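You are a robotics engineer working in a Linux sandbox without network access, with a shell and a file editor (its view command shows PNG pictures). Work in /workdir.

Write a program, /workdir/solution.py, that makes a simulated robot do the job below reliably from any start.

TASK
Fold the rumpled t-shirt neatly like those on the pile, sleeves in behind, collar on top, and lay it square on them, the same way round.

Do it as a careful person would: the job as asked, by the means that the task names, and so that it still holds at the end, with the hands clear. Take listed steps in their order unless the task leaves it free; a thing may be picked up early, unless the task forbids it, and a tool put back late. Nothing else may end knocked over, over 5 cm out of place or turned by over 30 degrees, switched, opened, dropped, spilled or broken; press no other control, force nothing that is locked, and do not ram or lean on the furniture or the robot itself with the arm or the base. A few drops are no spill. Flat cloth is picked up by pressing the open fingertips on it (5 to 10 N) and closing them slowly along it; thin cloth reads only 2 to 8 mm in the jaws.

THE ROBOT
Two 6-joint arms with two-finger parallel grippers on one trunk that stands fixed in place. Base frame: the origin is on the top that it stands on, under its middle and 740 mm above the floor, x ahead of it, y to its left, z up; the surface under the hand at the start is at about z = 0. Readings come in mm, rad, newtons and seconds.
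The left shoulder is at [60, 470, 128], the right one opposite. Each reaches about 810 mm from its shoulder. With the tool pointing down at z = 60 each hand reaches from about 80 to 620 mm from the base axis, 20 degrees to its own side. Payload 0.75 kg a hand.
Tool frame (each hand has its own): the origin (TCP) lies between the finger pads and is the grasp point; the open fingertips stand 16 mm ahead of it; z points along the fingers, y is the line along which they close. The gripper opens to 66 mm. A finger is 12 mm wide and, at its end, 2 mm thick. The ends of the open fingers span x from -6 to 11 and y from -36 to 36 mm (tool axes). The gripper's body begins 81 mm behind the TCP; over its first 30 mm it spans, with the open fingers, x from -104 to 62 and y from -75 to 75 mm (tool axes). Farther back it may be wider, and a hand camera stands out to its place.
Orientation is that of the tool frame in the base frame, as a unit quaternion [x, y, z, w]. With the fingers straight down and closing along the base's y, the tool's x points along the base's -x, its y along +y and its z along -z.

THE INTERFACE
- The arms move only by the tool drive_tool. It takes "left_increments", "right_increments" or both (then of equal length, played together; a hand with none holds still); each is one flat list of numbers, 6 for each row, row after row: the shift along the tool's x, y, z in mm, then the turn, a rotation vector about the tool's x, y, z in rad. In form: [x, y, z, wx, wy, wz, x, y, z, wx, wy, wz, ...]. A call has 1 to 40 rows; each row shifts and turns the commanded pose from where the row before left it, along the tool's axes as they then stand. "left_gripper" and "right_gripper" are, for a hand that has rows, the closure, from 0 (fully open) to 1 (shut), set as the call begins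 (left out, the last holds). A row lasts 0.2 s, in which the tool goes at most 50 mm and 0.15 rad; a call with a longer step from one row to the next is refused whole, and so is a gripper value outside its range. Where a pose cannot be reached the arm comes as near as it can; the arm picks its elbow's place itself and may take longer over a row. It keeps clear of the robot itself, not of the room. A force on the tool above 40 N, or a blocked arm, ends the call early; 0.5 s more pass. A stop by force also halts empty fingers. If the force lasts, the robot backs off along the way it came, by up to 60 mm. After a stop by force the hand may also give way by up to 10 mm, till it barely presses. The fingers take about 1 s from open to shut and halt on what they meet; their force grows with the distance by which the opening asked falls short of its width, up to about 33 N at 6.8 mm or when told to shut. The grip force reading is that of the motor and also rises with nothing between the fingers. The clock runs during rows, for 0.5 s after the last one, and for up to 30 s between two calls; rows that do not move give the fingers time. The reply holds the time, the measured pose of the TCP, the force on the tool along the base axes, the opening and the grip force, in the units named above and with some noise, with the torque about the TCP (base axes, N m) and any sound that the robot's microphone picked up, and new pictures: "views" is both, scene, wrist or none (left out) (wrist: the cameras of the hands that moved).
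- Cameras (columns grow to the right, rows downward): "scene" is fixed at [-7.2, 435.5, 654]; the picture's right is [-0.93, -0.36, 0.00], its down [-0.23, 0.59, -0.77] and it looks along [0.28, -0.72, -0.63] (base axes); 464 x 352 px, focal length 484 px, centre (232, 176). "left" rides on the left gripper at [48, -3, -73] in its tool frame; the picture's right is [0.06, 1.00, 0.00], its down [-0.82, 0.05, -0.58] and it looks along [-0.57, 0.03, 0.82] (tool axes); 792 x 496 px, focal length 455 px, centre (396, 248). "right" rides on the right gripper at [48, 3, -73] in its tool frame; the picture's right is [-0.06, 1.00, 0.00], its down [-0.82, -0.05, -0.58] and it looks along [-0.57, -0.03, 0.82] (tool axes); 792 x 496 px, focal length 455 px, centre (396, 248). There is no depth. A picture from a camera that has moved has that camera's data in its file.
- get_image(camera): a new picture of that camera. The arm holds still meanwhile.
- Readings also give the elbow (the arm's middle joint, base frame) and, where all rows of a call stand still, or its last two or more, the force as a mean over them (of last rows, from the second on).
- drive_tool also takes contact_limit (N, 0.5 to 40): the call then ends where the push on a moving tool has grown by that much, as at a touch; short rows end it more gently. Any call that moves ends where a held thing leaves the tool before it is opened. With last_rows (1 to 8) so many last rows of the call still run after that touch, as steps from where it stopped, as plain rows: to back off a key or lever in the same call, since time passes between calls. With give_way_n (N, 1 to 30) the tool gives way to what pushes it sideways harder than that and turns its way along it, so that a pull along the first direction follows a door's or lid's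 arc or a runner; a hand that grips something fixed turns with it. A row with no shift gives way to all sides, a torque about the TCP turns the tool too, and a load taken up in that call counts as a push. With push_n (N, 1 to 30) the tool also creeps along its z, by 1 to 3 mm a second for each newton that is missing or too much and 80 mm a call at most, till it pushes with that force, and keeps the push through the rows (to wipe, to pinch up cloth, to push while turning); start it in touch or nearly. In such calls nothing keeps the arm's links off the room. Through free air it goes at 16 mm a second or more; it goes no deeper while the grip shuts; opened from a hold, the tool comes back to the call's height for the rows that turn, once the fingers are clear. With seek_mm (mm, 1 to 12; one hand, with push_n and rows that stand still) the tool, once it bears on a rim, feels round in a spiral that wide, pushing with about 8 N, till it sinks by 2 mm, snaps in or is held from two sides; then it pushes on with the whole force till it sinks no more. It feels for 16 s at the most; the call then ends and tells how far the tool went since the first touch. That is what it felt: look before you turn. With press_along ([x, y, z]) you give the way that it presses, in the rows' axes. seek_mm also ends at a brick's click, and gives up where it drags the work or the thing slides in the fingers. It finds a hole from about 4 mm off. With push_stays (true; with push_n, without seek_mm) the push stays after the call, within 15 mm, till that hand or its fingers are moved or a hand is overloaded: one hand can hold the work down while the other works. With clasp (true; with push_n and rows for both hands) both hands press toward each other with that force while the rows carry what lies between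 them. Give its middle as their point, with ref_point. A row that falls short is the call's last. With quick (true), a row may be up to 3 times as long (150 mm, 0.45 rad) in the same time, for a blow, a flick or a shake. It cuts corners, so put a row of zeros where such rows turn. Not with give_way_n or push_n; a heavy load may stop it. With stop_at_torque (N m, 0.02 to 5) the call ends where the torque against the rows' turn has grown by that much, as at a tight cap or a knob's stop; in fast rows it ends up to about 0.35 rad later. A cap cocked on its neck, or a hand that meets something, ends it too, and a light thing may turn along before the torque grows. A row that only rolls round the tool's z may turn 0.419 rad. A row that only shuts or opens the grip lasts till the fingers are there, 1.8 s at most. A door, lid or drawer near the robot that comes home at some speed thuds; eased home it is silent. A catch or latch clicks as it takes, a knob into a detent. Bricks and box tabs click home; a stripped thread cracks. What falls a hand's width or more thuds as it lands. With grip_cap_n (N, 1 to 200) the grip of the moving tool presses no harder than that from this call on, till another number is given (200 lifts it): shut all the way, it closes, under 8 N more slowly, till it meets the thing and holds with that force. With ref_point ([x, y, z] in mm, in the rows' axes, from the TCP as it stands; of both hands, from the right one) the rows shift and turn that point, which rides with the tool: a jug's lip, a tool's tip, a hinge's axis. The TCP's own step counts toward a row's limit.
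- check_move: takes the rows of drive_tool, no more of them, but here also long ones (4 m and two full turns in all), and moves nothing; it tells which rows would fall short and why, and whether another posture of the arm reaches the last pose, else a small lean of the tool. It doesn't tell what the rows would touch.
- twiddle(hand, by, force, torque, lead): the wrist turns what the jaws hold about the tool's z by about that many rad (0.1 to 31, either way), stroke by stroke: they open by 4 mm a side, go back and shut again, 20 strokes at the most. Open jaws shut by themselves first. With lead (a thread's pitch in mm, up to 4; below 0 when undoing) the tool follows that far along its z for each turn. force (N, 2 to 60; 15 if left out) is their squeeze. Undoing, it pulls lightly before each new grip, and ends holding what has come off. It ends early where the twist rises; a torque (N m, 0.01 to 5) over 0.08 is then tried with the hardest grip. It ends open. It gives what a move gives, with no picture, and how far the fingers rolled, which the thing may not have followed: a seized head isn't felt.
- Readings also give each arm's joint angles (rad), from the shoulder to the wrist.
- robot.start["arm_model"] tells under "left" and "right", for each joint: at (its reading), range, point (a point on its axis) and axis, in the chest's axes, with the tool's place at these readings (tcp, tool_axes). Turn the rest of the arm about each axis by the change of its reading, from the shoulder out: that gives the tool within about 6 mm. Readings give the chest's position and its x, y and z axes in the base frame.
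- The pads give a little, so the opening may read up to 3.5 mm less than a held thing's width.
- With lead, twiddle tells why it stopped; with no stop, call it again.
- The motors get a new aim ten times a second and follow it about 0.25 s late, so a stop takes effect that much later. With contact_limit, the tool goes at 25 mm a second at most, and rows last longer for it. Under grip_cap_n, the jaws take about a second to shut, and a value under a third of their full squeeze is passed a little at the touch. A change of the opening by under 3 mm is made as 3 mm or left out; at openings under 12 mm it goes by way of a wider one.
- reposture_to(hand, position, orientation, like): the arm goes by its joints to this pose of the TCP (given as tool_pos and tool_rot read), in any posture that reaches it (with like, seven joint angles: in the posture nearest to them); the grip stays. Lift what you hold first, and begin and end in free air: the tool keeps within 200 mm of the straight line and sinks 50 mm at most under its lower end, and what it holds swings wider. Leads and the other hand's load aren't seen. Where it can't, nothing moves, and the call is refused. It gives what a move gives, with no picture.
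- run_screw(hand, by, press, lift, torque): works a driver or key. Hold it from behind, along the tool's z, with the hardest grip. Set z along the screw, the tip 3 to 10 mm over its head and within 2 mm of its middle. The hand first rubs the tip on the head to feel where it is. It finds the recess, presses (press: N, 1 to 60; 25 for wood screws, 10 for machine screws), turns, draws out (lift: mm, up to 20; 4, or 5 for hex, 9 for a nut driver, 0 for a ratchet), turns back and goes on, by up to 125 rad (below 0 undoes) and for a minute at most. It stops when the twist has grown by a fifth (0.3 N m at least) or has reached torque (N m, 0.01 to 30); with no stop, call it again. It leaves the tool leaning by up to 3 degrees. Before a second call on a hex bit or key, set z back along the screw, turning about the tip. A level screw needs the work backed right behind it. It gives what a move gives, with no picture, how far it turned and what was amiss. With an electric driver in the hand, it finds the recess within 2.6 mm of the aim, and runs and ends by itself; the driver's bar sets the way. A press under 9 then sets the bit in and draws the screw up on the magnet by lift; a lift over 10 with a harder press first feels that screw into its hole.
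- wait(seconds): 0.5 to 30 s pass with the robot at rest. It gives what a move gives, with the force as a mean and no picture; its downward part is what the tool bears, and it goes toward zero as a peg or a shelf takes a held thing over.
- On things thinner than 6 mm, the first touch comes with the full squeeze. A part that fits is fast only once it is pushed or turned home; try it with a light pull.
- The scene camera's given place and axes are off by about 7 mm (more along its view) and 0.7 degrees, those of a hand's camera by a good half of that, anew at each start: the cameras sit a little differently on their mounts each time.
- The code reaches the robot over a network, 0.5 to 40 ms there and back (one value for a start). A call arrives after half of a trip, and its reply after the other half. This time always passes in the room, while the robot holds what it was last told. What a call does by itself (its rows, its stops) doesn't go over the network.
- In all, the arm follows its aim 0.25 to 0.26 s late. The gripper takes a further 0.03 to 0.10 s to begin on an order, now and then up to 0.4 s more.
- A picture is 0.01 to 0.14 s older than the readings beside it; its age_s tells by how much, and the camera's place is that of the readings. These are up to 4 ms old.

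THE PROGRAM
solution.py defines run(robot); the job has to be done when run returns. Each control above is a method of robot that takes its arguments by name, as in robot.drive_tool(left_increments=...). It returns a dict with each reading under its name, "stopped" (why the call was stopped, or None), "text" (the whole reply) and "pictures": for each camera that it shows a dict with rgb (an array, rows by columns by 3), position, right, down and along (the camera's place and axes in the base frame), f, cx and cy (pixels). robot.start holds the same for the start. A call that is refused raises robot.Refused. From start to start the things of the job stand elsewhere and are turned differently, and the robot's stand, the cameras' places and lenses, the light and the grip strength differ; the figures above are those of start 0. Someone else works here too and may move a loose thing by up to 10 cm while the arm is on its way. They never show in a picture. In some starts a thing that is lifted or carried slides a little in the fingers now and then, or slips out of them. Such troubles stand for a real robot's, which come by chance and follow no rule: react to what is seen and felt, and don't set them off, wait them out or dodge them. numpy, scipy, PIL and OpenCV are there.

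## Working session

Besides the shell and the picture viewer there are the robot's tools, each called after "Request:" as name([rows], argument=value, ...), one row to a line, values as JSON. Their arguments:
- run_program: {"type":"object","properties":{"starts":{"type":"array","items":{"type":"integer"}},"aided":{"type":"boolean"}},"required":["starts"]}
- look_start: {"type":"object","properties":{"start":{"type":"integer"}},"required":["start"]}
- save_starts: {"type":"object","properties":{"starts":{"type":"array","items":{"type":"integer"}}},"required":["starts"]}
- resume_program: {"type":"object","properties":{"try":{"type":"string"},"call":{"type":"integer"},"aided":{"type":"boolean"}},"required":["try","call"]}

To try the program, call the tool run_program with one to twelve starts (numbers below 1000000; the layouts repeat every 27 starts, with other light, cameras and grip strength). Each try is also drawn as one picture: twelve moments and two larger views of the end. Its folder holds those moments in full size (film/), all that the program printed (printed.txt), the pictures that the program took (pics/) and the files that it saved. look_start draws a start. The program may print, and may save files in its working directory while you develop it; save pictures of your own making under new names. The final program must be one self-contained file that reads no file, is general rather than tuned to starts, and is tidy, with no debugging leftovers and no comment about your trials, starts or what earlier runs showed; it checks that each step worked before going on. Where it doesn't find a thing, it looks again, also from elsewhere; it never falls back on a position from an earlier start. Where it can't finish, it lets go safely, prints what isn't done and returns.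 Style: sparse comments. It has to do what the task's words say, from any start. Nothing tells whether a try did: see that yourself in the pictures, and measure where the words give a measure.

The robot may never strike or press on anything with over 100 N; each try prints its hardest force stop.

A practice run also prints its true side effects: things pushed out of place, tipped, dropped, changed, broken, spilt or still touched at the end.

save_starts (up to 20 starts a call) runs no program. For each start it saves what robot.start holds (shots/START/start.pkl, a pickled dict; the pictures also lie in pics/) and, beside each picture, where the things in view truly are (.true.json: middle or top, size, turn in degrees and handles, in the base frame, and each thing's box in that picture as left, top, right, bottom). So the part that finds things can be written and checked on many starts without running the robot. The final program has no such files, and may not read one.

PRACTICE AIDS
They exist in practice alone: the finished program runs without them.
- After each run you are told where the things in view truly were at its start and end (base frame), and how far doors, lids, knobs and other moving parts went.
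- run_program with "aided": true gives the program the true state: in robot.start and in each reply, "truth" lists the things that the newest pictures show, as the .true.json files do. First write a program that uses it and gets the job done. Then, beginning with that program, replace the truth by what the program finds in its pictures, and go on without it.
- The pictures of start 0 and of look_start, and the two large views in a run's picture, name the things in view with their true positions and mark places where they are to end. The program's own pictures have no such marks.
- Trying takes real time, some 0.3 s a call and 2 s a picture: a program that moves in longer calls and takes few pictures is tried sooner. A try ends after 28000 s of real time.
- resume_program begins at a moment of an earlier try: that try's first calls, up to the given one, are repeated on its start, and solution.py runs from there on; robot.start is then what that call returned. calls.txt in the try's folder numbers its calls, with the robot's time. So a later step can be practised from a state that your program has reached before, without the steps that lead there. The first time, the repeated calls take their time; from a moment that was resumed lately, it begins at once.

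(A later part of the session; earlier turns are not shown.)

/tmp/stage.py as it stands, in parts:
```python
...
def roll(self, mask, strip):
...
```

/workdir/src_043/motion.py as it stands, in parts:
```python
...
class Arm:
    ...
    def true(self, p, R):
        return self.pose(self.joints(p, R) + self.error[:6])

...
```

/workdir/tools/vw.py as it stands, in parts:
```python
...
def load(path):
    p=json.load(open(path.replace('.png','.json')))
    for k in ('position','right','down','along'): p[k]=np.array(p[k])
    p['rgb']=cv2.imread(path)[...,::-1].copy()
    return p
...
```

View /workdir/view/b.png

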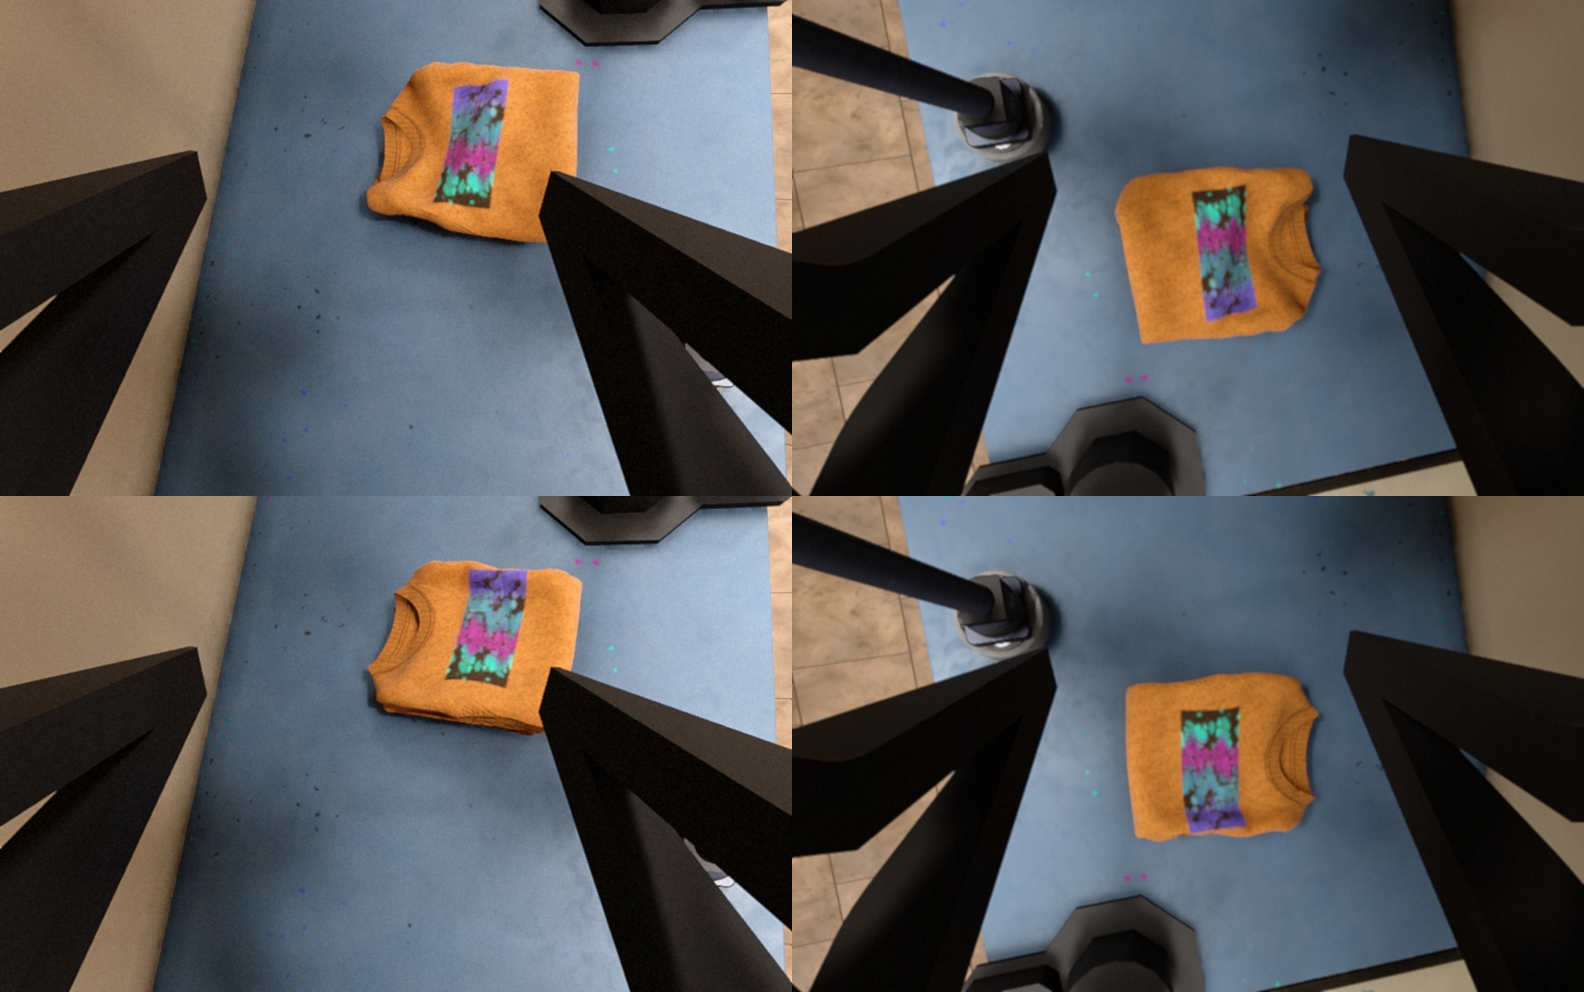

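View /workdir/runs/044_start148/film.png

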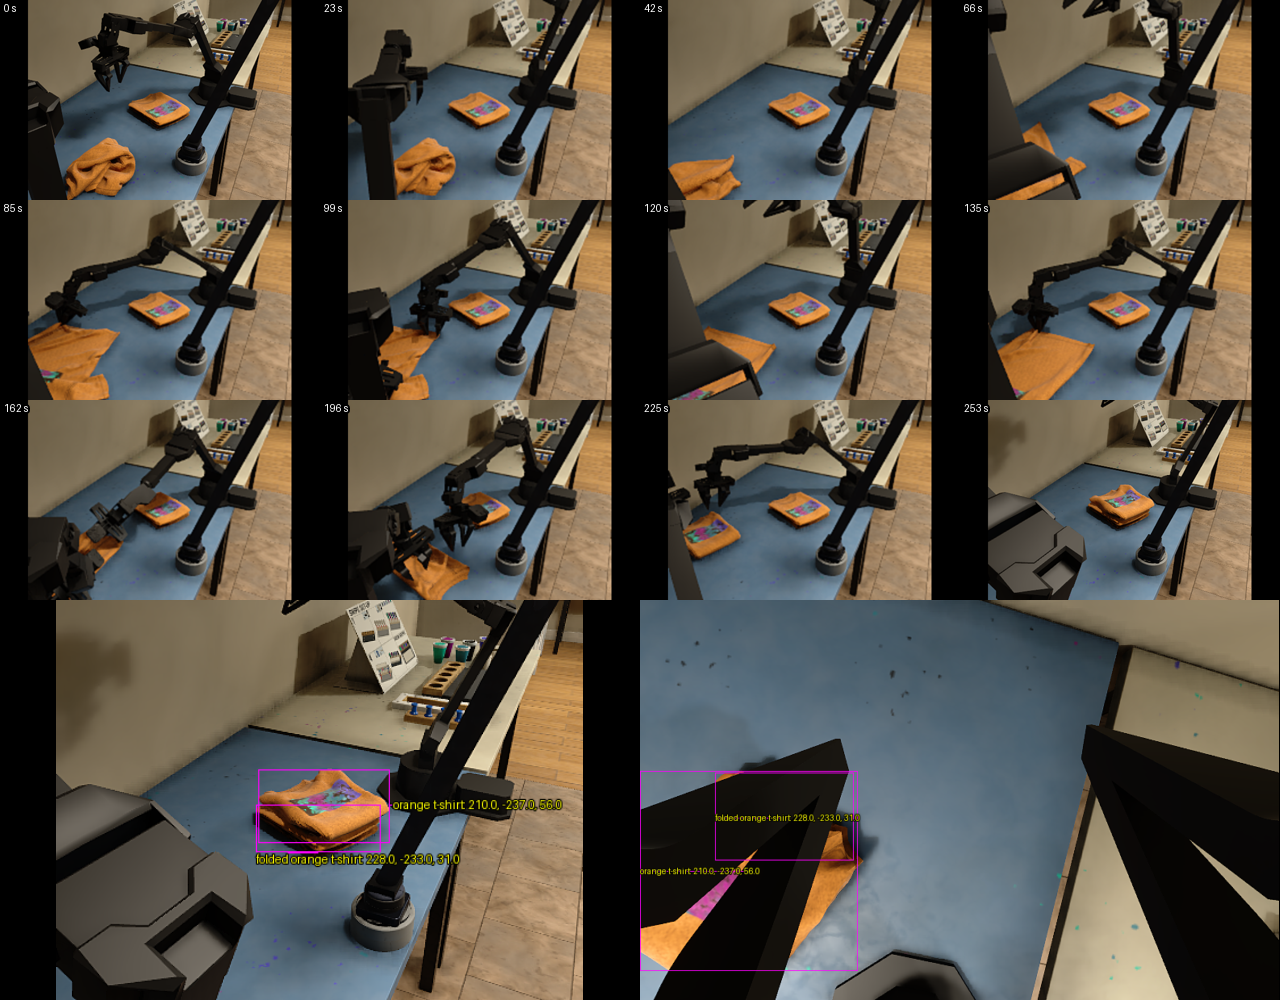

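Request:
run_program(starts=[810000,810001,810003,810004,810005,810006,810007,810008,810009,810011,810025,810026])

```text
start 810000: the program ran to its end; ended at 256 s after 111 calls; force stops 0; side effects: none; picture: runs/045_start810000/film.png
truly, at the start (base frame, mm): orange t-shirt middle [238.0, -40.0, 26.0], its own corners (two of the hem, then the upper outer ends) [[253.0, -52.0, 1.0], [236.0, 13.0, 1.0], [225.0, 54.0, 5.0], [280.0, -130.0, 1.0]], the middle of its top edge [269.0, 70.0, 1.0], 24% lying open; folded orange t-shirt middle [175.0, -274.0, 31.0], turned -97.0 degrees
truly, at the end (base frame, mm): orange t-shirt middle [169.0, -273.0, 58.0], its own corners (two of the hem, then the upper outer ends) [[248.0, -252.0, 53.0], [251.0, -299.0, 47.0], [217.0, -223.0, 65.0], [142.0, -254.0, 64.0]], the middle of its top edge [279.0, -291.0, 43.0], 26% lying open
The shirt lies folded on the pile.

start 810001: the program ran to its end; ended at 263 s after 111 calls; force stops 0; side effects: none; picture: runs/045_start810001/film.png
truly, at the start (base frame, mm): orange t-shirt middle [255.0, 135.0, 26.0], its own corners (two of the hem, then the upper outer ends) [[274.0, 131.0, 1.0], [232.0, 183.0, 1.0], [205.0, 216.0, 5.0], [331.0, 72.0, 1.0]], the middle of its top edge [239.0, 249.0, 1.0], 24% lying open; folded orange t-shirt middle [188.0, -196.0, 31.0], turned -75.0 degrees; folded orange t-shirt middle [202.0, -195.0, 10.0], turned -78.0 degrees
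truly, at the end (base frame, mm): orange t-shirt middle [181.0, -195.0, 59.0], its own corners (two of the hem, then the upper outer ends) [[237.0, -133.0, 52.0], [257.0, -199.0, 56.0], [211.0, -151.0, 56.0], [134.0, -173.0, 66.0]], the middle of its top edge [291.0, -180.0, 43.0], 27% lying open
The shirt lies folded on the pile.

start 810003: the program ran to its end; ended at 257 s after 113 calls; force stops 0; side effects: none; picture: runs/045_start810003/film.png
truly, at the start (base frame, mm): orange t-shirt middle [169.0, 112.0, 26.0], its own corners (two of the hem, then the upper outer ends) [[187.0, 109.0, 1.0], [141.0, 158.0, 1.0], [112.0, 188.0, 5.0], [250.0, 55.0, 1.0]], the middle of its top edge [143.0, 224.0, 1.0], 24% lying open; folded orange t-shirt middle [217.0, -230.0, 31.0], turned -111.0 degrees; folded orange t-shirt middle [223.0, -238.0, 10.0], turned -114.0 degrees
truly, at the end (base frame, mm): orange t-shirt middle [204.0, -228.0, 57.0], its own corners (two of the hem, then the upper outer ends) [[294.0, -219.0, 51.0], [250.0, -295.0, 51.0], [250.0, -197.0, 57.0], [189.0, -229.0, 46.0]], the middle of its top edge [313.0, -273.0, 43.0], 29% lying open
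The shirt lies folded on the pile.

start 810004: the program ran to its end; ended at 259 s after 112 calls; force stops 0; side effects: none; picture: runs/045_start810004/film.png
truly, at the start (base frame, mm): orange t-shirt middle [295.0, 59.0, 26.0], its own corners (two of the hem, then the upper outer ends) [[313.0, 56.0, 1.0], [270.0, 107.0, 1.0], [243.0, 139.0, 5.0], [372.0, -2.0, 1.0]], the middle of its top edge [275.0, 173.0, 1.0], 24% lying open; folded orange t-shirt middle [215.0, -231.0, 31.0], turned -69.0 degrees; folded orange t-shirt middle [228.0, -233.0, 10.0], turned -72.0 degrees
truly, at the end (base frame, mm): orange t-shirt middle [206.0, -239.0, 59.0], its own corners (two of the hem, then the upper outer ends) [[245.0, -138.0, 64.0], [288.0, -238.0, 50.0], [229.0, -197.0, 52.0], [168.0, -249.0, 54.0]], the middle of its top edge [315.0, -196.0, 43.0], 27% lying open
The shirt lies folded on the pile.

start 810005: the program ran to its end; ended at 259 s after 111 calls; force stops 0; side effects: none; picture: runs/045_start810005/film.png
truly, at the start (base frame, mm): orange t-shirt middle [170.0, -52.0, 26.0], its own corners (two of the hem, then the upper outer ends) [[186.0, -62.0, 1.0], [164.0, 1.0, 1.0], [149.0, 41.0, 5.0], [221.0, -137.0, 1.0]], the middle of its top edge [192.0, 61.0, 1.0], 24% lying open; folded orange t-shirt middle [281.0, -337.0, 31.0], turned -88.0 degrees; folded orange t-shirt middle [292.0, -344.0, 10.0], turned -91.0 degrees
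truly, at the end (base frame, mm): orange t-shirt middle [272.0, -334.0, 57.0], its own corners (two of the hem, then the upper outer ends) [[350.0, -300.0, 50.0], [342.0, -363.0, 53.0], [273.0, -339.0, 46.0], [244.0, -320.0, 46.0]], the middle of its top edge [390.0, -324.0, 43.0], 29% lying open; folded orange t-shirt middle [282.0, -334.0, 31.0], turned -86.0 degrees; folded orange t-shirt middle [295.0, -339.0, 10.0], turned -89.0 degrees
The shirt lies folded on the pile.

start 810006: the program ran to its end; ended at 287 s after 122 calls; force stops 0; side effects: none; picture: runs/045_start810006/film.png
truly, at the start (base frame, mm): orange t-shirt middle [178.0, 59.0, 26.0], its own corners (two of the hem, then the upper outer ends) [[195.0, 51.0, 1.0], [166.0, 112.0, 1.0], [148.0, 149.0, 5.0], [237.0, -20.0, 1.0]], the middle of its top edge [188.0, 174.0, 1.0], 24% lying open; folded orange t-shirt middle [234.0, -166.0, 31.0], turned -61.0 degrees; folded orange t-shirt middle [246.0, -171.0, 10.0], turned -63.0 degrees
truly, at the end (base frame, mm): orange t-shirt middle [224.0, -166.0, 57.0], its own corners (two of the hem, then the upper outer ends) [[274.0, -111.0, 58.0], [298.0, -155.0, 51.0], [239.0, -122.0, 62.0], [202.0, -159.0, 53.0]], the middle of its top edge [333.0, -124.0, 43.0], 29% lying open
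The shirt lies folded on the pile.

start 810007: the program ran to its end; ended at 245 s after 113 calls; force stops 0; side effects: none; picture: runs/045_start810007/film.png
truly, at the start (base frame, mm): orange t-shirt middle [254.0, 144.0, 26.0], its own corners (two of the hem, then the upper outer ends) [[272.0, 139.0, 1.0], [235.0, 194.0, 1.0], [212.0, 229.0, 5.0], [324.0, 74.0, 1.0]], the middle of its top edge [248.0, 259.0, 1.0], 24% lying open; folded orange t-shirt middle [122.0, -178.0, 31.0], turned -83.0 degrees; folded orange t-shirt middle [135.0, -180.0, 10.0], turned -85.0 degrees
truly, at the end (base frame, mm): orange t-shirt middle [115.0, -177.0, 59.0], its own corners (two of the hem, then the upper outer ends) [[176.0, -127.0, 54.0], [189.0, -179.0, 54.0], [158.0, -136.0, 66.0], [86.0, -169.0, 47.0]], the middle of its top edge [225.0, -162.0, 45.0], 25% lying open
The shirt lies folded on the pile.

start 810008: the program ran to its end; ended at 246 s after 111 calls; force stops 0; side effects: none; picture: runs/045_start810008/film.png
truly, at the start (base frame, mm): orange t-shirt middle [265.0, 38.0, 26.0], its own corners (two of the hem, then the upper outer ends) [[284.0, 34.0, 1.0], [242.0, 86.0, 1.0], [216.0, 119.0, 5.0], [340.0, -26.0, 1.0]], the middle of its top edge [250.0, 152.0, 1.0], 24% lying open; folded orange t-shirt middle [308.0, -294.0, 31.0], turned -119.0 degrees; folded orange t-shirt middle [312.0, -301.0, 10.0], turned -121.0 degrees
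truly, at the end (base frame, mm): orange t-shirt middle [294.0, -291.0, 56.0], its own corners (two of the hem, then the upper outer ends) [[372.0, -313.0, 52.0], [357.0, -338.0, 54.0], [362.0, -270.0, 60.0], [276.0, -297.0, 46.0]], the middle of its top edge [393.0, -346.0, 43.0], 28% lying open; folded orange t-shirt middle [307.0, -290.0, 31.0], turned -116.0 degrees; folded orange t-shirt middle [311.0, -299.0, 10.0], turned -120.0 degrees
The shirt lies folded on the pile.

start 810009: the program ran to its end; ended at 357 s after 155 calls; force stops 0; side effects: none; picture: runs/045_start810009/film.png
truly, at the start (base frame, mm): orange t-shirt middle [248.0, -20.0, 26.0], its own corners (two of the hem, then the upper outer ends) [[265.0, -29.0, 1.0], [239.0, 33.0, 1.0], [222.0, 72.0, 5.0], [303.0, -102.0, 1.0]], the middle of its top edge [264.0, 94.0, 1.0], 24% lying open; folded orange t-shirt middle [144.0, -256.0, 31.0], turned -93.0 degrees
truly, at the end (base frame, mm): orange t-shirt middle [131.0, -252.0, 59.0], its own corners (two of the hem, then the upper outer ends) [[197.0, -252.0, 47.0], [211.0, -336.0, 48.0], [159.0, -215.0, 84.0], [105.0, -233.0, 59.0]], the middle of its top edge [249.0, -269.0, 47.0], 27% lying open
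The shirt lies folded on the pile.

start 810011: the program ran to its end; ended at 256 s after 111 calls; force stops 0; side effects: none; picture: runs/045_start810011/film.png
truly, at the start (base frame, mm): orange t-shirt middle [241.0, -20.0, 26.0], its own corners (two of the hem, then the upper outer ends) [[255.0, -32.0, 1.0], [244.0, 34.0, 1.0], [237.0, 75.0, 5.0], [276.0, -112.0, 1.0]], the middle of its top edge [283.0, 88.0, 1.0], 24% lying open; folded orange t-shirt middle [295.0, -307.0, 31.0], turned -81.0 degrees; folded orange t-shirt middle [309.0, -307.0, 10.0], turned -83.0 degrees
truly, at the end (base frame, mm): orange t-shirt middle [287.0, -302.0, 57.0], its own corners (two of the hem, then the upper outer ends) [[359.0, -262.0, 54.0], [368.0, -320.0, 52.0], [323.0, -273.0, 49.0], [259.0, -279.0, 54.0]], the middle of its top edge [404.0, -293.0, 43.0], 28% lying open; folded orange t-shirt middle [295.0, -305.0, 31.0], turned -80.0 degrees; folded orange t-shirt middle [309.0, -305.0, 10.0], turned -83.0 degrees
The shirt lies folded on the pile.

start 810025: the program ran to its end; ended at 251 s after 111 calls; force stops 0; side effects: none; picture: runs/045_start810025/film.png
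truly, at the start (base frame, mm): orange t-shirt middle [170.0, 86.0, 26.0], its own corners (two of the hem, then the upper outer ends) [[187.0, 78.0, 1.0], [155.0, 137.0, 1.0], [135.0, 174.0, 5.0], [233.0, 9.0, 1.0]], the middle of its top edge [174.0, 201.0, 1.0], 24% lying open; folded orange t-shirt middle [175.0, -212.0, 31.0], turned -70.0 degrees; folded orange t-shirt middle [188.0, -214.0, 10.0], turned -72.0 degrees
truly, at the end (base frame, mm): orange t-shirt middle [167.0, -206.0, 59.0], its own corners (two of the hem, then the upper outer ends) [[231.0, -172.0, 52.0], [243.0, -206.0, 50.0], [187.0, -158.0, 58.0], [118.0, -225.0, 47.0]], the middle of its top edge [275.0, -167.0, 44.0], 26% lying open
The shirt lies folded on the pile.

start 810026: the program ran to its end; ended at 258 s after 112 calls; force stops 0; side effects: none; picture: runs/045_start810026/film.png
truly, at the start (base frame, mm): orange t-shirt middle [264.0, -38.0, 26.0], its own corners (two of the hem, then the upper outer ends) [[278.0, -50.0, 1.0], [267.0, 16.0, 1.0], [260.0, 57.0, 5.0], [298.0, -130.0, 1.0]], the middle of its top edge [306.0, 70.0, 1.0], 24% lying open; folded orange t-shirt middle [228.0, -272.0, 31.0], turned -108.0 degrees; folded orange t-shirt middle [234.0, -281.0, 10.0], turned -110.0 degrees
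truly, at the end (base frame, mm): orange t-shirt middle [214.0, -265.0, 58.0], its own corners (two of the hem, then the upper outer ends) [[307.0, -249.0, 56.0], [277.0, -321.0, 59.0], [265.0, -258.0, 56.0], [201.0, -251.0, 57.0]], the middle of its top edge [325.0, -304.0, 43.0], 29% lying open; folded orange t-shirt middle [228.0, -270.0, 31.0], turned -107.0 degrees; folded orange t-shirt middle [234.0, -281.0, 10.0], turned -110.0 degrees
The shirt lies folded on the pile.
```

```bash
cd /workdir && OMP_NUM_THREADS=1 python3 tools/judge.py 045 "810000:175,-274,-97 810001:188,-196,-75 810003:217,-230,-111 810004:215,-231,-69 810005:282,-334,-86 810006:234,-166,-61 810007:122,-178,-83 810008:307,-290,-116 810009:144,-256,-93 810011:295,-305,-80 810025:175,-212,-70 810026:228,-270,-107"
```

```text
810000 size 222 x 191  beyond the pile: collar -1 fold -5 left -4 right 6  print [-16. -27.] turn 1 top 82.0
810001 size 230 x 202  beyond the pile: collar 2 fold -1 left 2 right 11  print [-16. -16.] turn -7 top 73.0
810003 size 229 x 196  beyond the pile: collar -9 fold 9 left -3 right 10  print [-26. -16.] turn 1 top 76.0
810004 size 228 x 190  beyond the pile: collar 2 fold -3 left 1 right 1  print [-10. -12.] turn 1 top 79.0
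810005 size 230 x 203  beyond the pile: collar 2 fold -1 left 4 right 10  print [-14.  -8.] turn 0 top 76.0
810006 size 229 x 200  beyond the pile: collar 3 fold -4 left 3 right 7  print [-13. -17.] turn -6 top 70.0
810007 size 218 x 187  beyond the pile: collar 1 fold -12 left -2 right -1  print [-10.  -6.] turn -5 top 82.0
810008 size 226 x 194  beyond the pile: collar -8 fold 6 left -2 right 7  print [-24. -20.] turn -1 top 70.0
810009 size 216 x 206  beyond the pile: collar -1 fold -12 left 1 right 16  print [-15. -10.] turn -4 top 76.0
810011 size 226 x 197  beyond the pile: collar -5 fold 2 left 5 right 3  print [-19. -12.] turn -1 top 79.0
810025 size 223 x 188  beyond the pile: collar 2 fold -8 left -1 right 1  print [-9. -1.] turn -3 top 79.0
810026 size 229 x 196  beyond the pile: collar -5 fold 5 left -2 right 9  print [-23. -16.] turn -1 top 76.0
```

View /workdir/view/a.png

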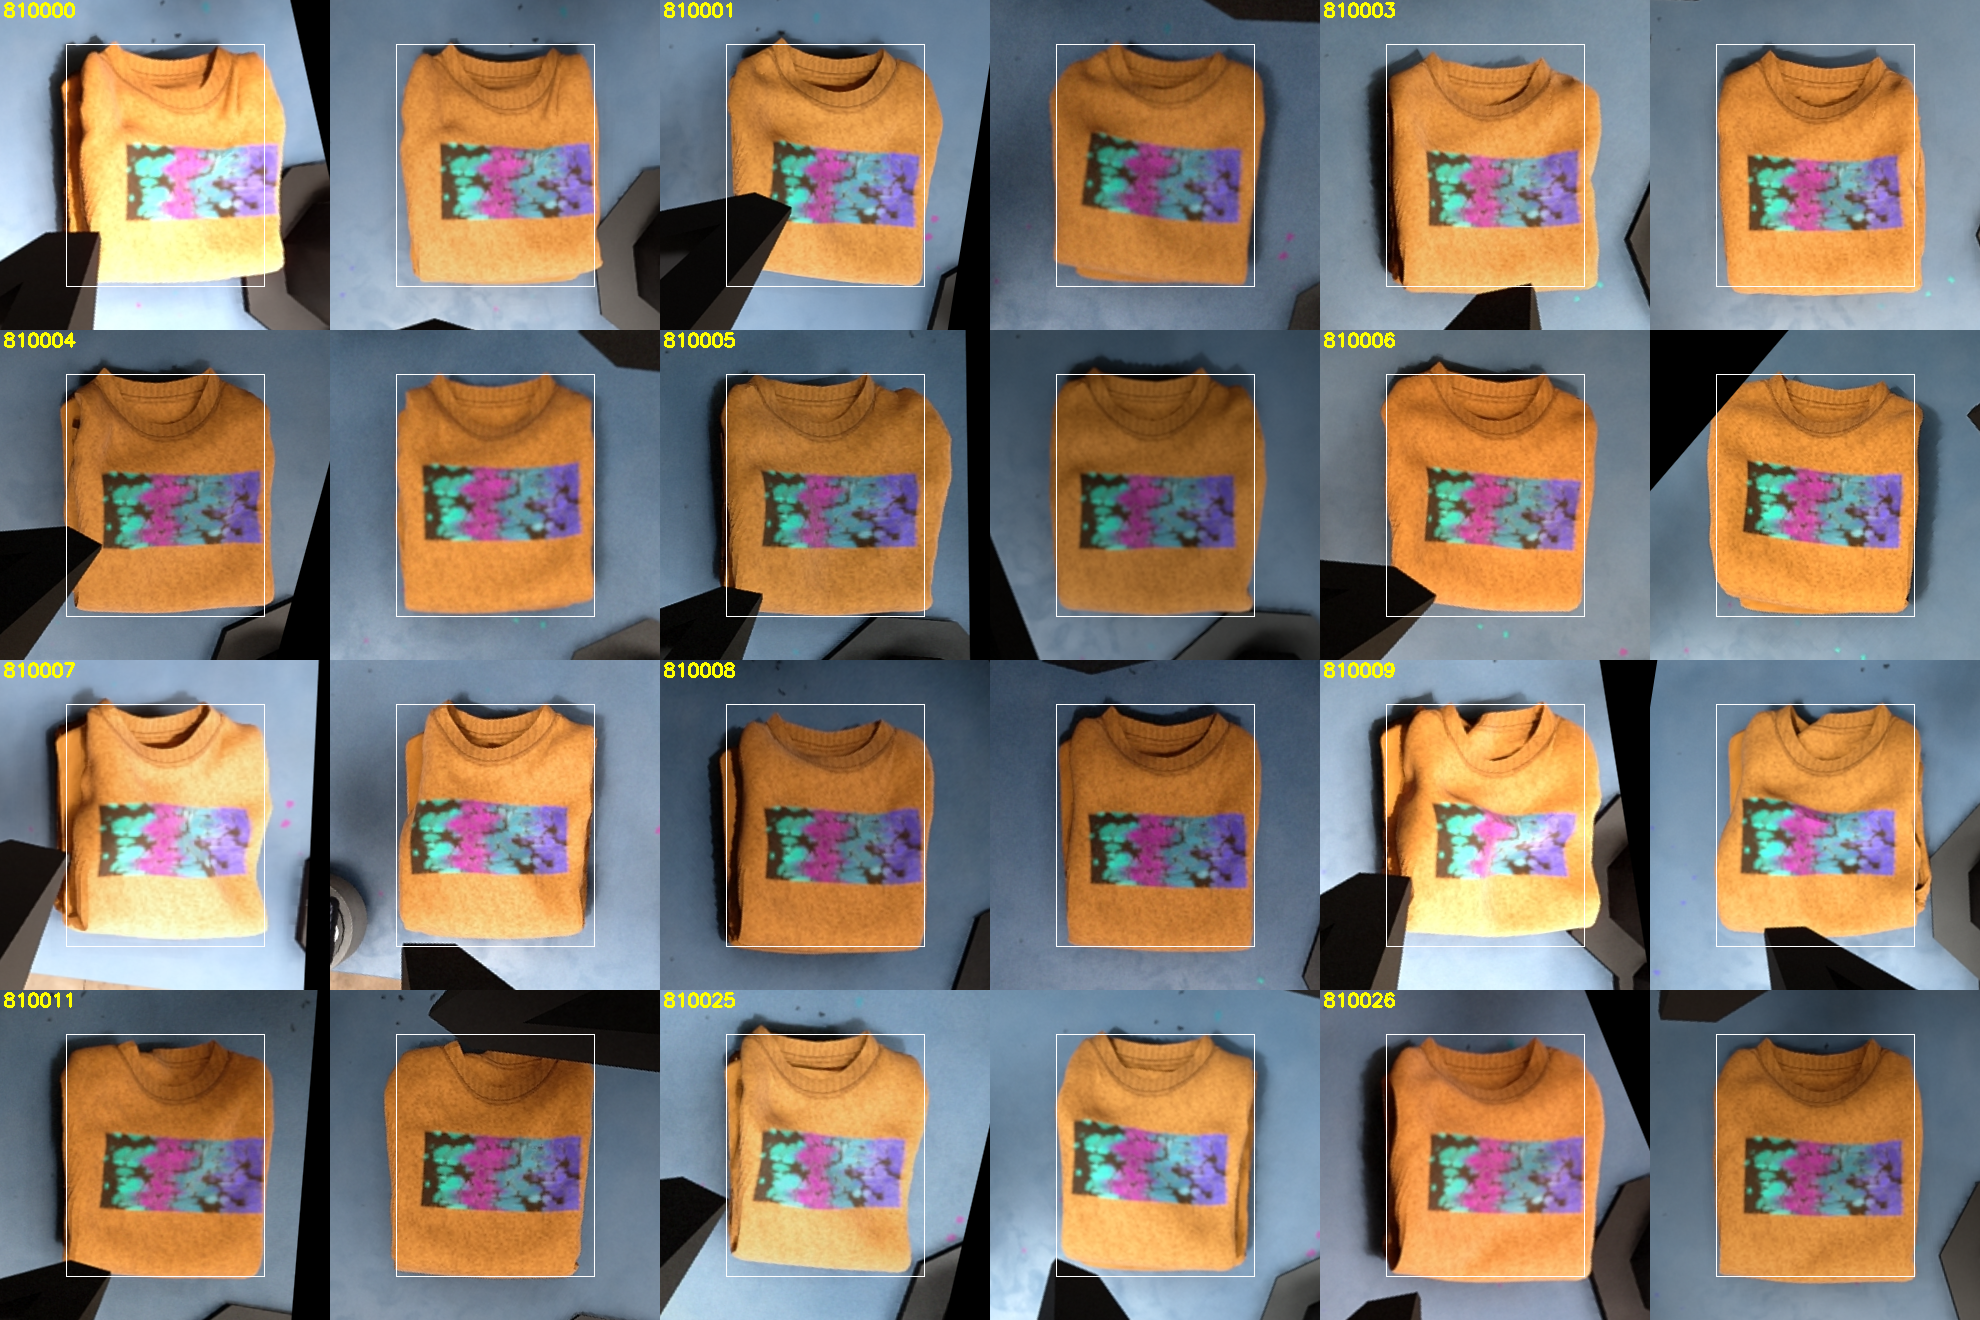

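```bash
cd /workdir && for d in runs/042_start*; do echo -n "$d  "; grep -E "truth" $d/log.txt | tail -1 | grep -oE "open.*" | cut -c1-60 | tr '\n' ' '; grep -E "\] print" $d/log.txt | tail -1 | awk '{print $(NF-1), $NF}'; done
python3 - <<'E'
import json,glob
P={}
for f in sorted(glob.glob('/workdir/shots/*/pics/*.true.json')+glob.glob('/workdir/shots/*/*.true.json')):
    k=int(f.split('/shots/')[1].split('/')[0].replace('start',''))
    d=json.load(open(f)); d=d if isinstance(d,list) else d.get('things',d)
    for t in d:
        if isinstance(t,dict) and t.get('name','').startswith('folded') and t['centre'][2]>25: P[k%27]=t
print(len(P)); print(P.get(0))
E
OMP_NUM_THREADS=1 python3 tools/judge.py 043 "136:188,-196,-75 138:217,-230,-111 139:215,-231,-69 140:282,-334,-86 141:234,-166,-61 142:122,-178,-83 143:307,-290,-116 144:144,-256,-93 146:295,-305,-80"
python3 - <<'E'
import cv2,numpy as np,glob
d='/workdir/runs/045_start810009'
fs=sorted(glob.glob(d+'/pics/*_left.png')); c=fs[-1][:-9]
a=[cv2.imread(c+f'_{h}.png') for h in ('left','right')]
print(sorted(glob.glob(d+'/film/*')))
f=cv2.imread(d+'/film.png')[600:]
top=np.hstack(a); f=cv2.resize(f,(top.shape[1],int(f.shape[0]*top.shape[1]/f.shape[1])),interpolation=cv2.INTER_CUBIC)
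cv2.imwrite('/workdir/view/b.png',np.vstack([top,f]))
E
```

```text
runs/042_start124  open 0.29 top 92.0 {'corners': [[257.0, -77.0, 48.0], [62.0, 70.0 34.0
runs/042_start125  open 0.29 top 86.0 {'corners': [[270.0, -104.0, 49.0], [72.0 70.0 28.0
runs/042_start126  open 0.3 top 85.0 {'corners': [[156.0, -171.0, 59.0], [107.0 64.0 28.0
runs/042_start127  open 0.28 top 84.0 {'corners': [[346.0, -140.0, 58.0], [152. 70.0 31.0
runs/042_start128  open 0.29 top 81.0 {'corners': [[312.0, -157.0, 45.0], [119. 64.0 34.0
runs/042_start129  open 0.3 top 82.0 {'corners': [[308.0, -166.0, 48.0], [104.0 67.0 31.0
runs/042_start130  open 0.3 top 79.0 {'corners': [[136.0, -93.0, 61.0], [112.0, 79.0 37.0
runs/042_start131  open 0.28 top 83.0 {'corners': [[40.0, -127.0, 57.0], [-2.0, 70.0 28.0
runs/042_start132  open 0.29 top 85.0 {'corners': [[194.0, -131.0, 43.0], [0.0, 73.0 34.0
runs/042_start133  open 0.31 top 80.0 {'corners': [[245.0, -92.0, 44.0], [49.0, 67.0 25.0
runs/042_start134  open 0.29 top 87.0 {'corners': [[142.0, -171.0, 47.0], [102. 73.0 28.0
runs/042_start135  open 0.43 top 51.0 {'corners': [[452.0, 527.0, 38.0], [190.0 25
{'name': 'folded orange t-shirt', 'centre': [175.0, -274.0, 31.0], 'size': [189.0, 229.0, 21.0], 'yaw': -97.0, 'tilt': 0, 'foot_top_z': [21.0, 42.0], 'box': [246, 143, 382, 238]}
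136 size 235 x 214  beyond the pile: collar 0 fold 6 left 8 right 17  print [-16.  -6.] turn -0 top 70.0
138 size 232 x 192  beyond the pile: collar -11 fold 13 left -4 right 7  print [-32. -16.] turn 1 top 76.0
139 size 232 x 199  beyond the pile: collar 3 fold -0 left 7 right 3  print [-17. -10.] turn 2 top 73.0
140 size 237 x 203  beyond the pile: collar 3 fold 4 left 14 right 0  print [-17.  -5.] turn 5 top 70.0
141 size 229 x 201  beyond the pile: collar 5 fold -5 left 6 right 6  print [-4. -6.] turn -4 top 73.0
142 size 231 x 205  beyond the pile: collar 4 fold -2 left 5 right 11  print [-15. -13.] turn 0 top 73.0
143 size 223 x 197  beyond the pile: collar -12 fold 6 left 3 right 5  print [-28. -22.] turn 2 top 76.0
144 size 222 x 207  beyond the pile: collar 2 fold -9 left 1 right 17  print [-10. -24.] turn 2 top 70.0
146 size 232 x 196  beyond the pile: collar -6 fold 9 left 4 right 2  print [-29.  -9.] turn 1 top 70.0
['/workdir/runs/045_start810009/film/00_0s.png', '/workdir/runs/045_start810009/film/01_22s.png', '/workdir/runs/045_start810009/film/02_42s.png', '/workdir/runs/045_start810009/film/03_70s.png', '/workdir/runs/045_start810009/film/04_95s.png', '/workdir/runs/045_start810009/film/05_118s.png', '/workdir/runs/045_start810009/film/06_143s.png', '/workdir/runs/045_start810009/film/07_170s.png', '/workdir/runs/045_start810009/film/08_200s.png', '/workdir/runs/045_start810009/film/09_257s.png', '/workdir/runs/045_start810009/film/10_305s.png', '/workdir/runs/045_start810009/film/11_357s.png']
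```

View /workdir/view/b.png

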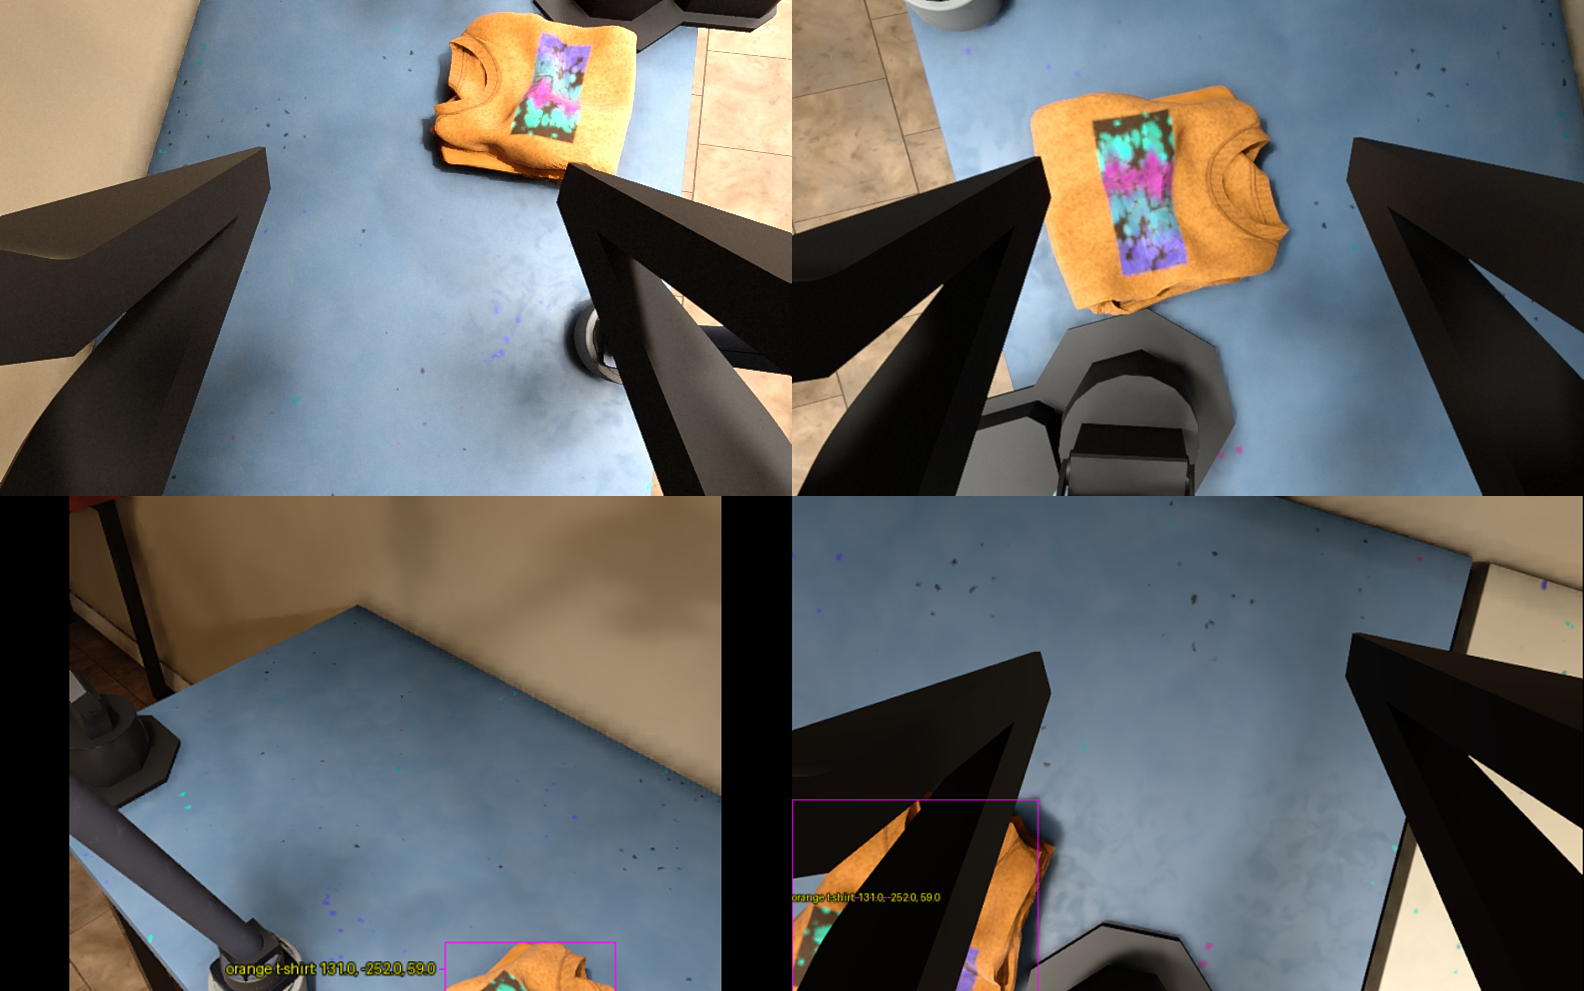

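```bash
cd /workdir && ls runs/043_start136 runs/043_start136/film; tail -5 runs/043_start136/calls.txt | cut -c1-300; cat tools/replay.py | head -60; python3 - <<'E'
import re,glob,ast,numpy as np
for d in sorted(glob.glob('/workdir/runs/042_start*')):
    l=[x for x in open(d+'/log.txt') if 'truth' in x][-1]
    c=np.array(ast.literal_eval(l[l.index('{'):])['corners'])[:,:2]
    print(d[-3:],np.round(np.linalg.norm(c-np.roll(c,1,0),axis=1)),l[l.index('open'):l.index('{')])
E
```

```text
runs/043_start136:
calls.txt
film
film.png
pics
printed.txt
solution.py

runs/043_start136/film:
00_0s.png
01_23s.png
02_38s.png
03_57s.png
04_75s.png
05_97s.png
06_110s.png
07_133s.png
08_162s.png
09_195s.png
10_222s.png
11_266s.png
107 257.2 s drive_tool
108 258.3 s reposture_to
109 259.0 s reposture_to
110 263.6 s drive_tool
111 265.6 s drive_tool
"""Rebuilds the calibrated views of a try: Try('023_start19').views(call numbers)"""
import sys,os,json,glob,pickle; sys.path.insert(0,'/workdir/tools')
from vw import *
def source(*names): return ''.join(open(f'/workdir/src/{n}.py').read() for n in names)
exec(source('motion','vision','shape','hands','job')); log=lambda *a:None; dump=lambda *a,**k:None; VARY=lambda n,o:o[0]
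_s0=pickle.load(open('/workdir/shots/0/start.pkl','rb'))
class Try:
    def __init__(s,name):
        s.dir=f'/workdir/runs/{name}'; s.st=st=pickle.load(open(s.dir+'/state.pkl','rb'))
        class R: start=dict(_s0,**st['start'])
        s.job=j=Job(R); j.wall=st['wall']; j.left_end, j.right_end = st.get('ends', (640, -520)); j.note_pile(Slab(**st['pile'])); s.mount={}
        for a in j.arms:
            p=_s0['pictures'][a.name]; P,Q=a.reading
            s.mount[a.name]=(Q.T@(np.array(p['position'])-P),Q.T@np.column_stack([p['right'],p['down'],p['along']]))
            a.error,f=st['arms'][a.name]; a.fingers=np.unpackbits(f)[:496*792].reshape(496,792)>0
        s.calls=sorted({int(os.path.basename(f)[:3]) for f in glob.glob(s.dir+'/pics/*_left.png')+glob.glob(s.dir+'/pics/*_right.png')})
    def views(s,*calls):
        out=[]
        for c in calls:
            for a in s.job.arms:
                f=f'{s.dir}/pics/{c:03d}_{a.name}.png'
                if not os.path.exists(f): continue
                p=load(f); t,M=s.mount[a.name]; Q=Rot.from_matrix(np.column_stack([p['right'],p['down'],p['along']])@M.T).as_matrix()
                a.reading=(p['position']-Q@t,Q); out.append(View(p,a))
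        return out
def plan_image(views,z,mask=None,polys=(),box=(20,420,-460,-60),sc=2):
    acc=np.zeros(SHAPE+(3,),np.float32); w=np.zeros(SHAPE,np.float32)
    for v in views:
        k=v.plan(~v.arm.fingers,z)*(0.02+0.98*v.plan(v.cloth|v.table|v.print,z)); acc+=v.plan(v.rgb,z)*k[...,None]; w+=k
    im=np.ascontiguousarray((acc/(w[...,None]+1e-9))[...,::-1].astype(np.uint8)); c=lambda p: tuple(int(round(x)) for x in ((np.asarray(p)[:2]-ORIGIN)/CELL)[::-1])
    if mask is not None: im[grown(mask,1)&~mask]=(0,255,0)
    for k,poly in enumerate(polys): cv2.polylines(im,[np.array([c(p) for p in poly])],True,[(255,255,255),(255,0,0),(0,0,255),(0,255,255)][k%4],1)
    x0,x1,y0,y1=box; im=im[::-1,::-1][int((648-x1)/2):int((648-x0)/2),int((658-y1)/2):int((658-y0)/2)]
    return cv2.resize(im,None,fx=sc,fy=sc,interpolation=cv2.INTER_CUBIC)
import re
def looks(T,pattern):
    """picture number of the last look before each log line that matches"""
    L=open(T.dir+'/log.txt').read().split('\n'); pos={}
    for c in T.calls:
        f=f'{T.dir}/pics/{c:03d}_right.json'
        if os.path.exists(f):
            p=json.load(open(f)); t,M=T.mount['right']; g=lambda *k:[p[x] for x in k if x in p][0]
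            p=load(f[:-4]+'png'); Q=np.column_stack([p['right'],p['down'],p['along']])@M.T; pos[c]=p['position']-Q@t
    out=[]
    for i,l in enumerate(L):
        if re.match(r'\[\d+\] '+pattern,l):
            m=[m for m in L[:i] if re.search(r'#\d+ n\d+ .*R\[',m)][-1]; n=int(re.search(r'#(\d+)',m)[1]); r=np.array(eval(re.search(r'R(\[.*?\])',m)[1]))
            out.append((min([c for c in pos if c>=n],key=lambda c:np.linalg.norm(pos[c]-r)+0.02*(c-n)),i,L))
    return out
124 [179. 198. 188. 208.] open 0.29 top 92.0 
125 [172. 206. 186. 204.] open 0.29 top 86.0 
126 [212. 179. 206. 172.] open 0.3 top 85.0 
127 [170. 194. 176. 201.] open 0.28 top 84.0 
128 [170. 208. 177. 204.] open 0.29 top 81.0 
129 [162. 210. 179. 209.] open 0.3 top 82.0 
130 [209. 185. 203. 180.] open 0.3 top 79.0 
131 [197. 176. 204. 183.] open 0.28 top 83.0 
132 [177. 195. 177. 211.] open 0.29 top 85.0 
133 [174. 206. 196. 200.] open 0.31 top 80.0 
134 [203. 172. 198. 183.] open 0.29 top 87.0 
135 [  1. 441. 247. 506.] open 0.43 top 51.0 
```

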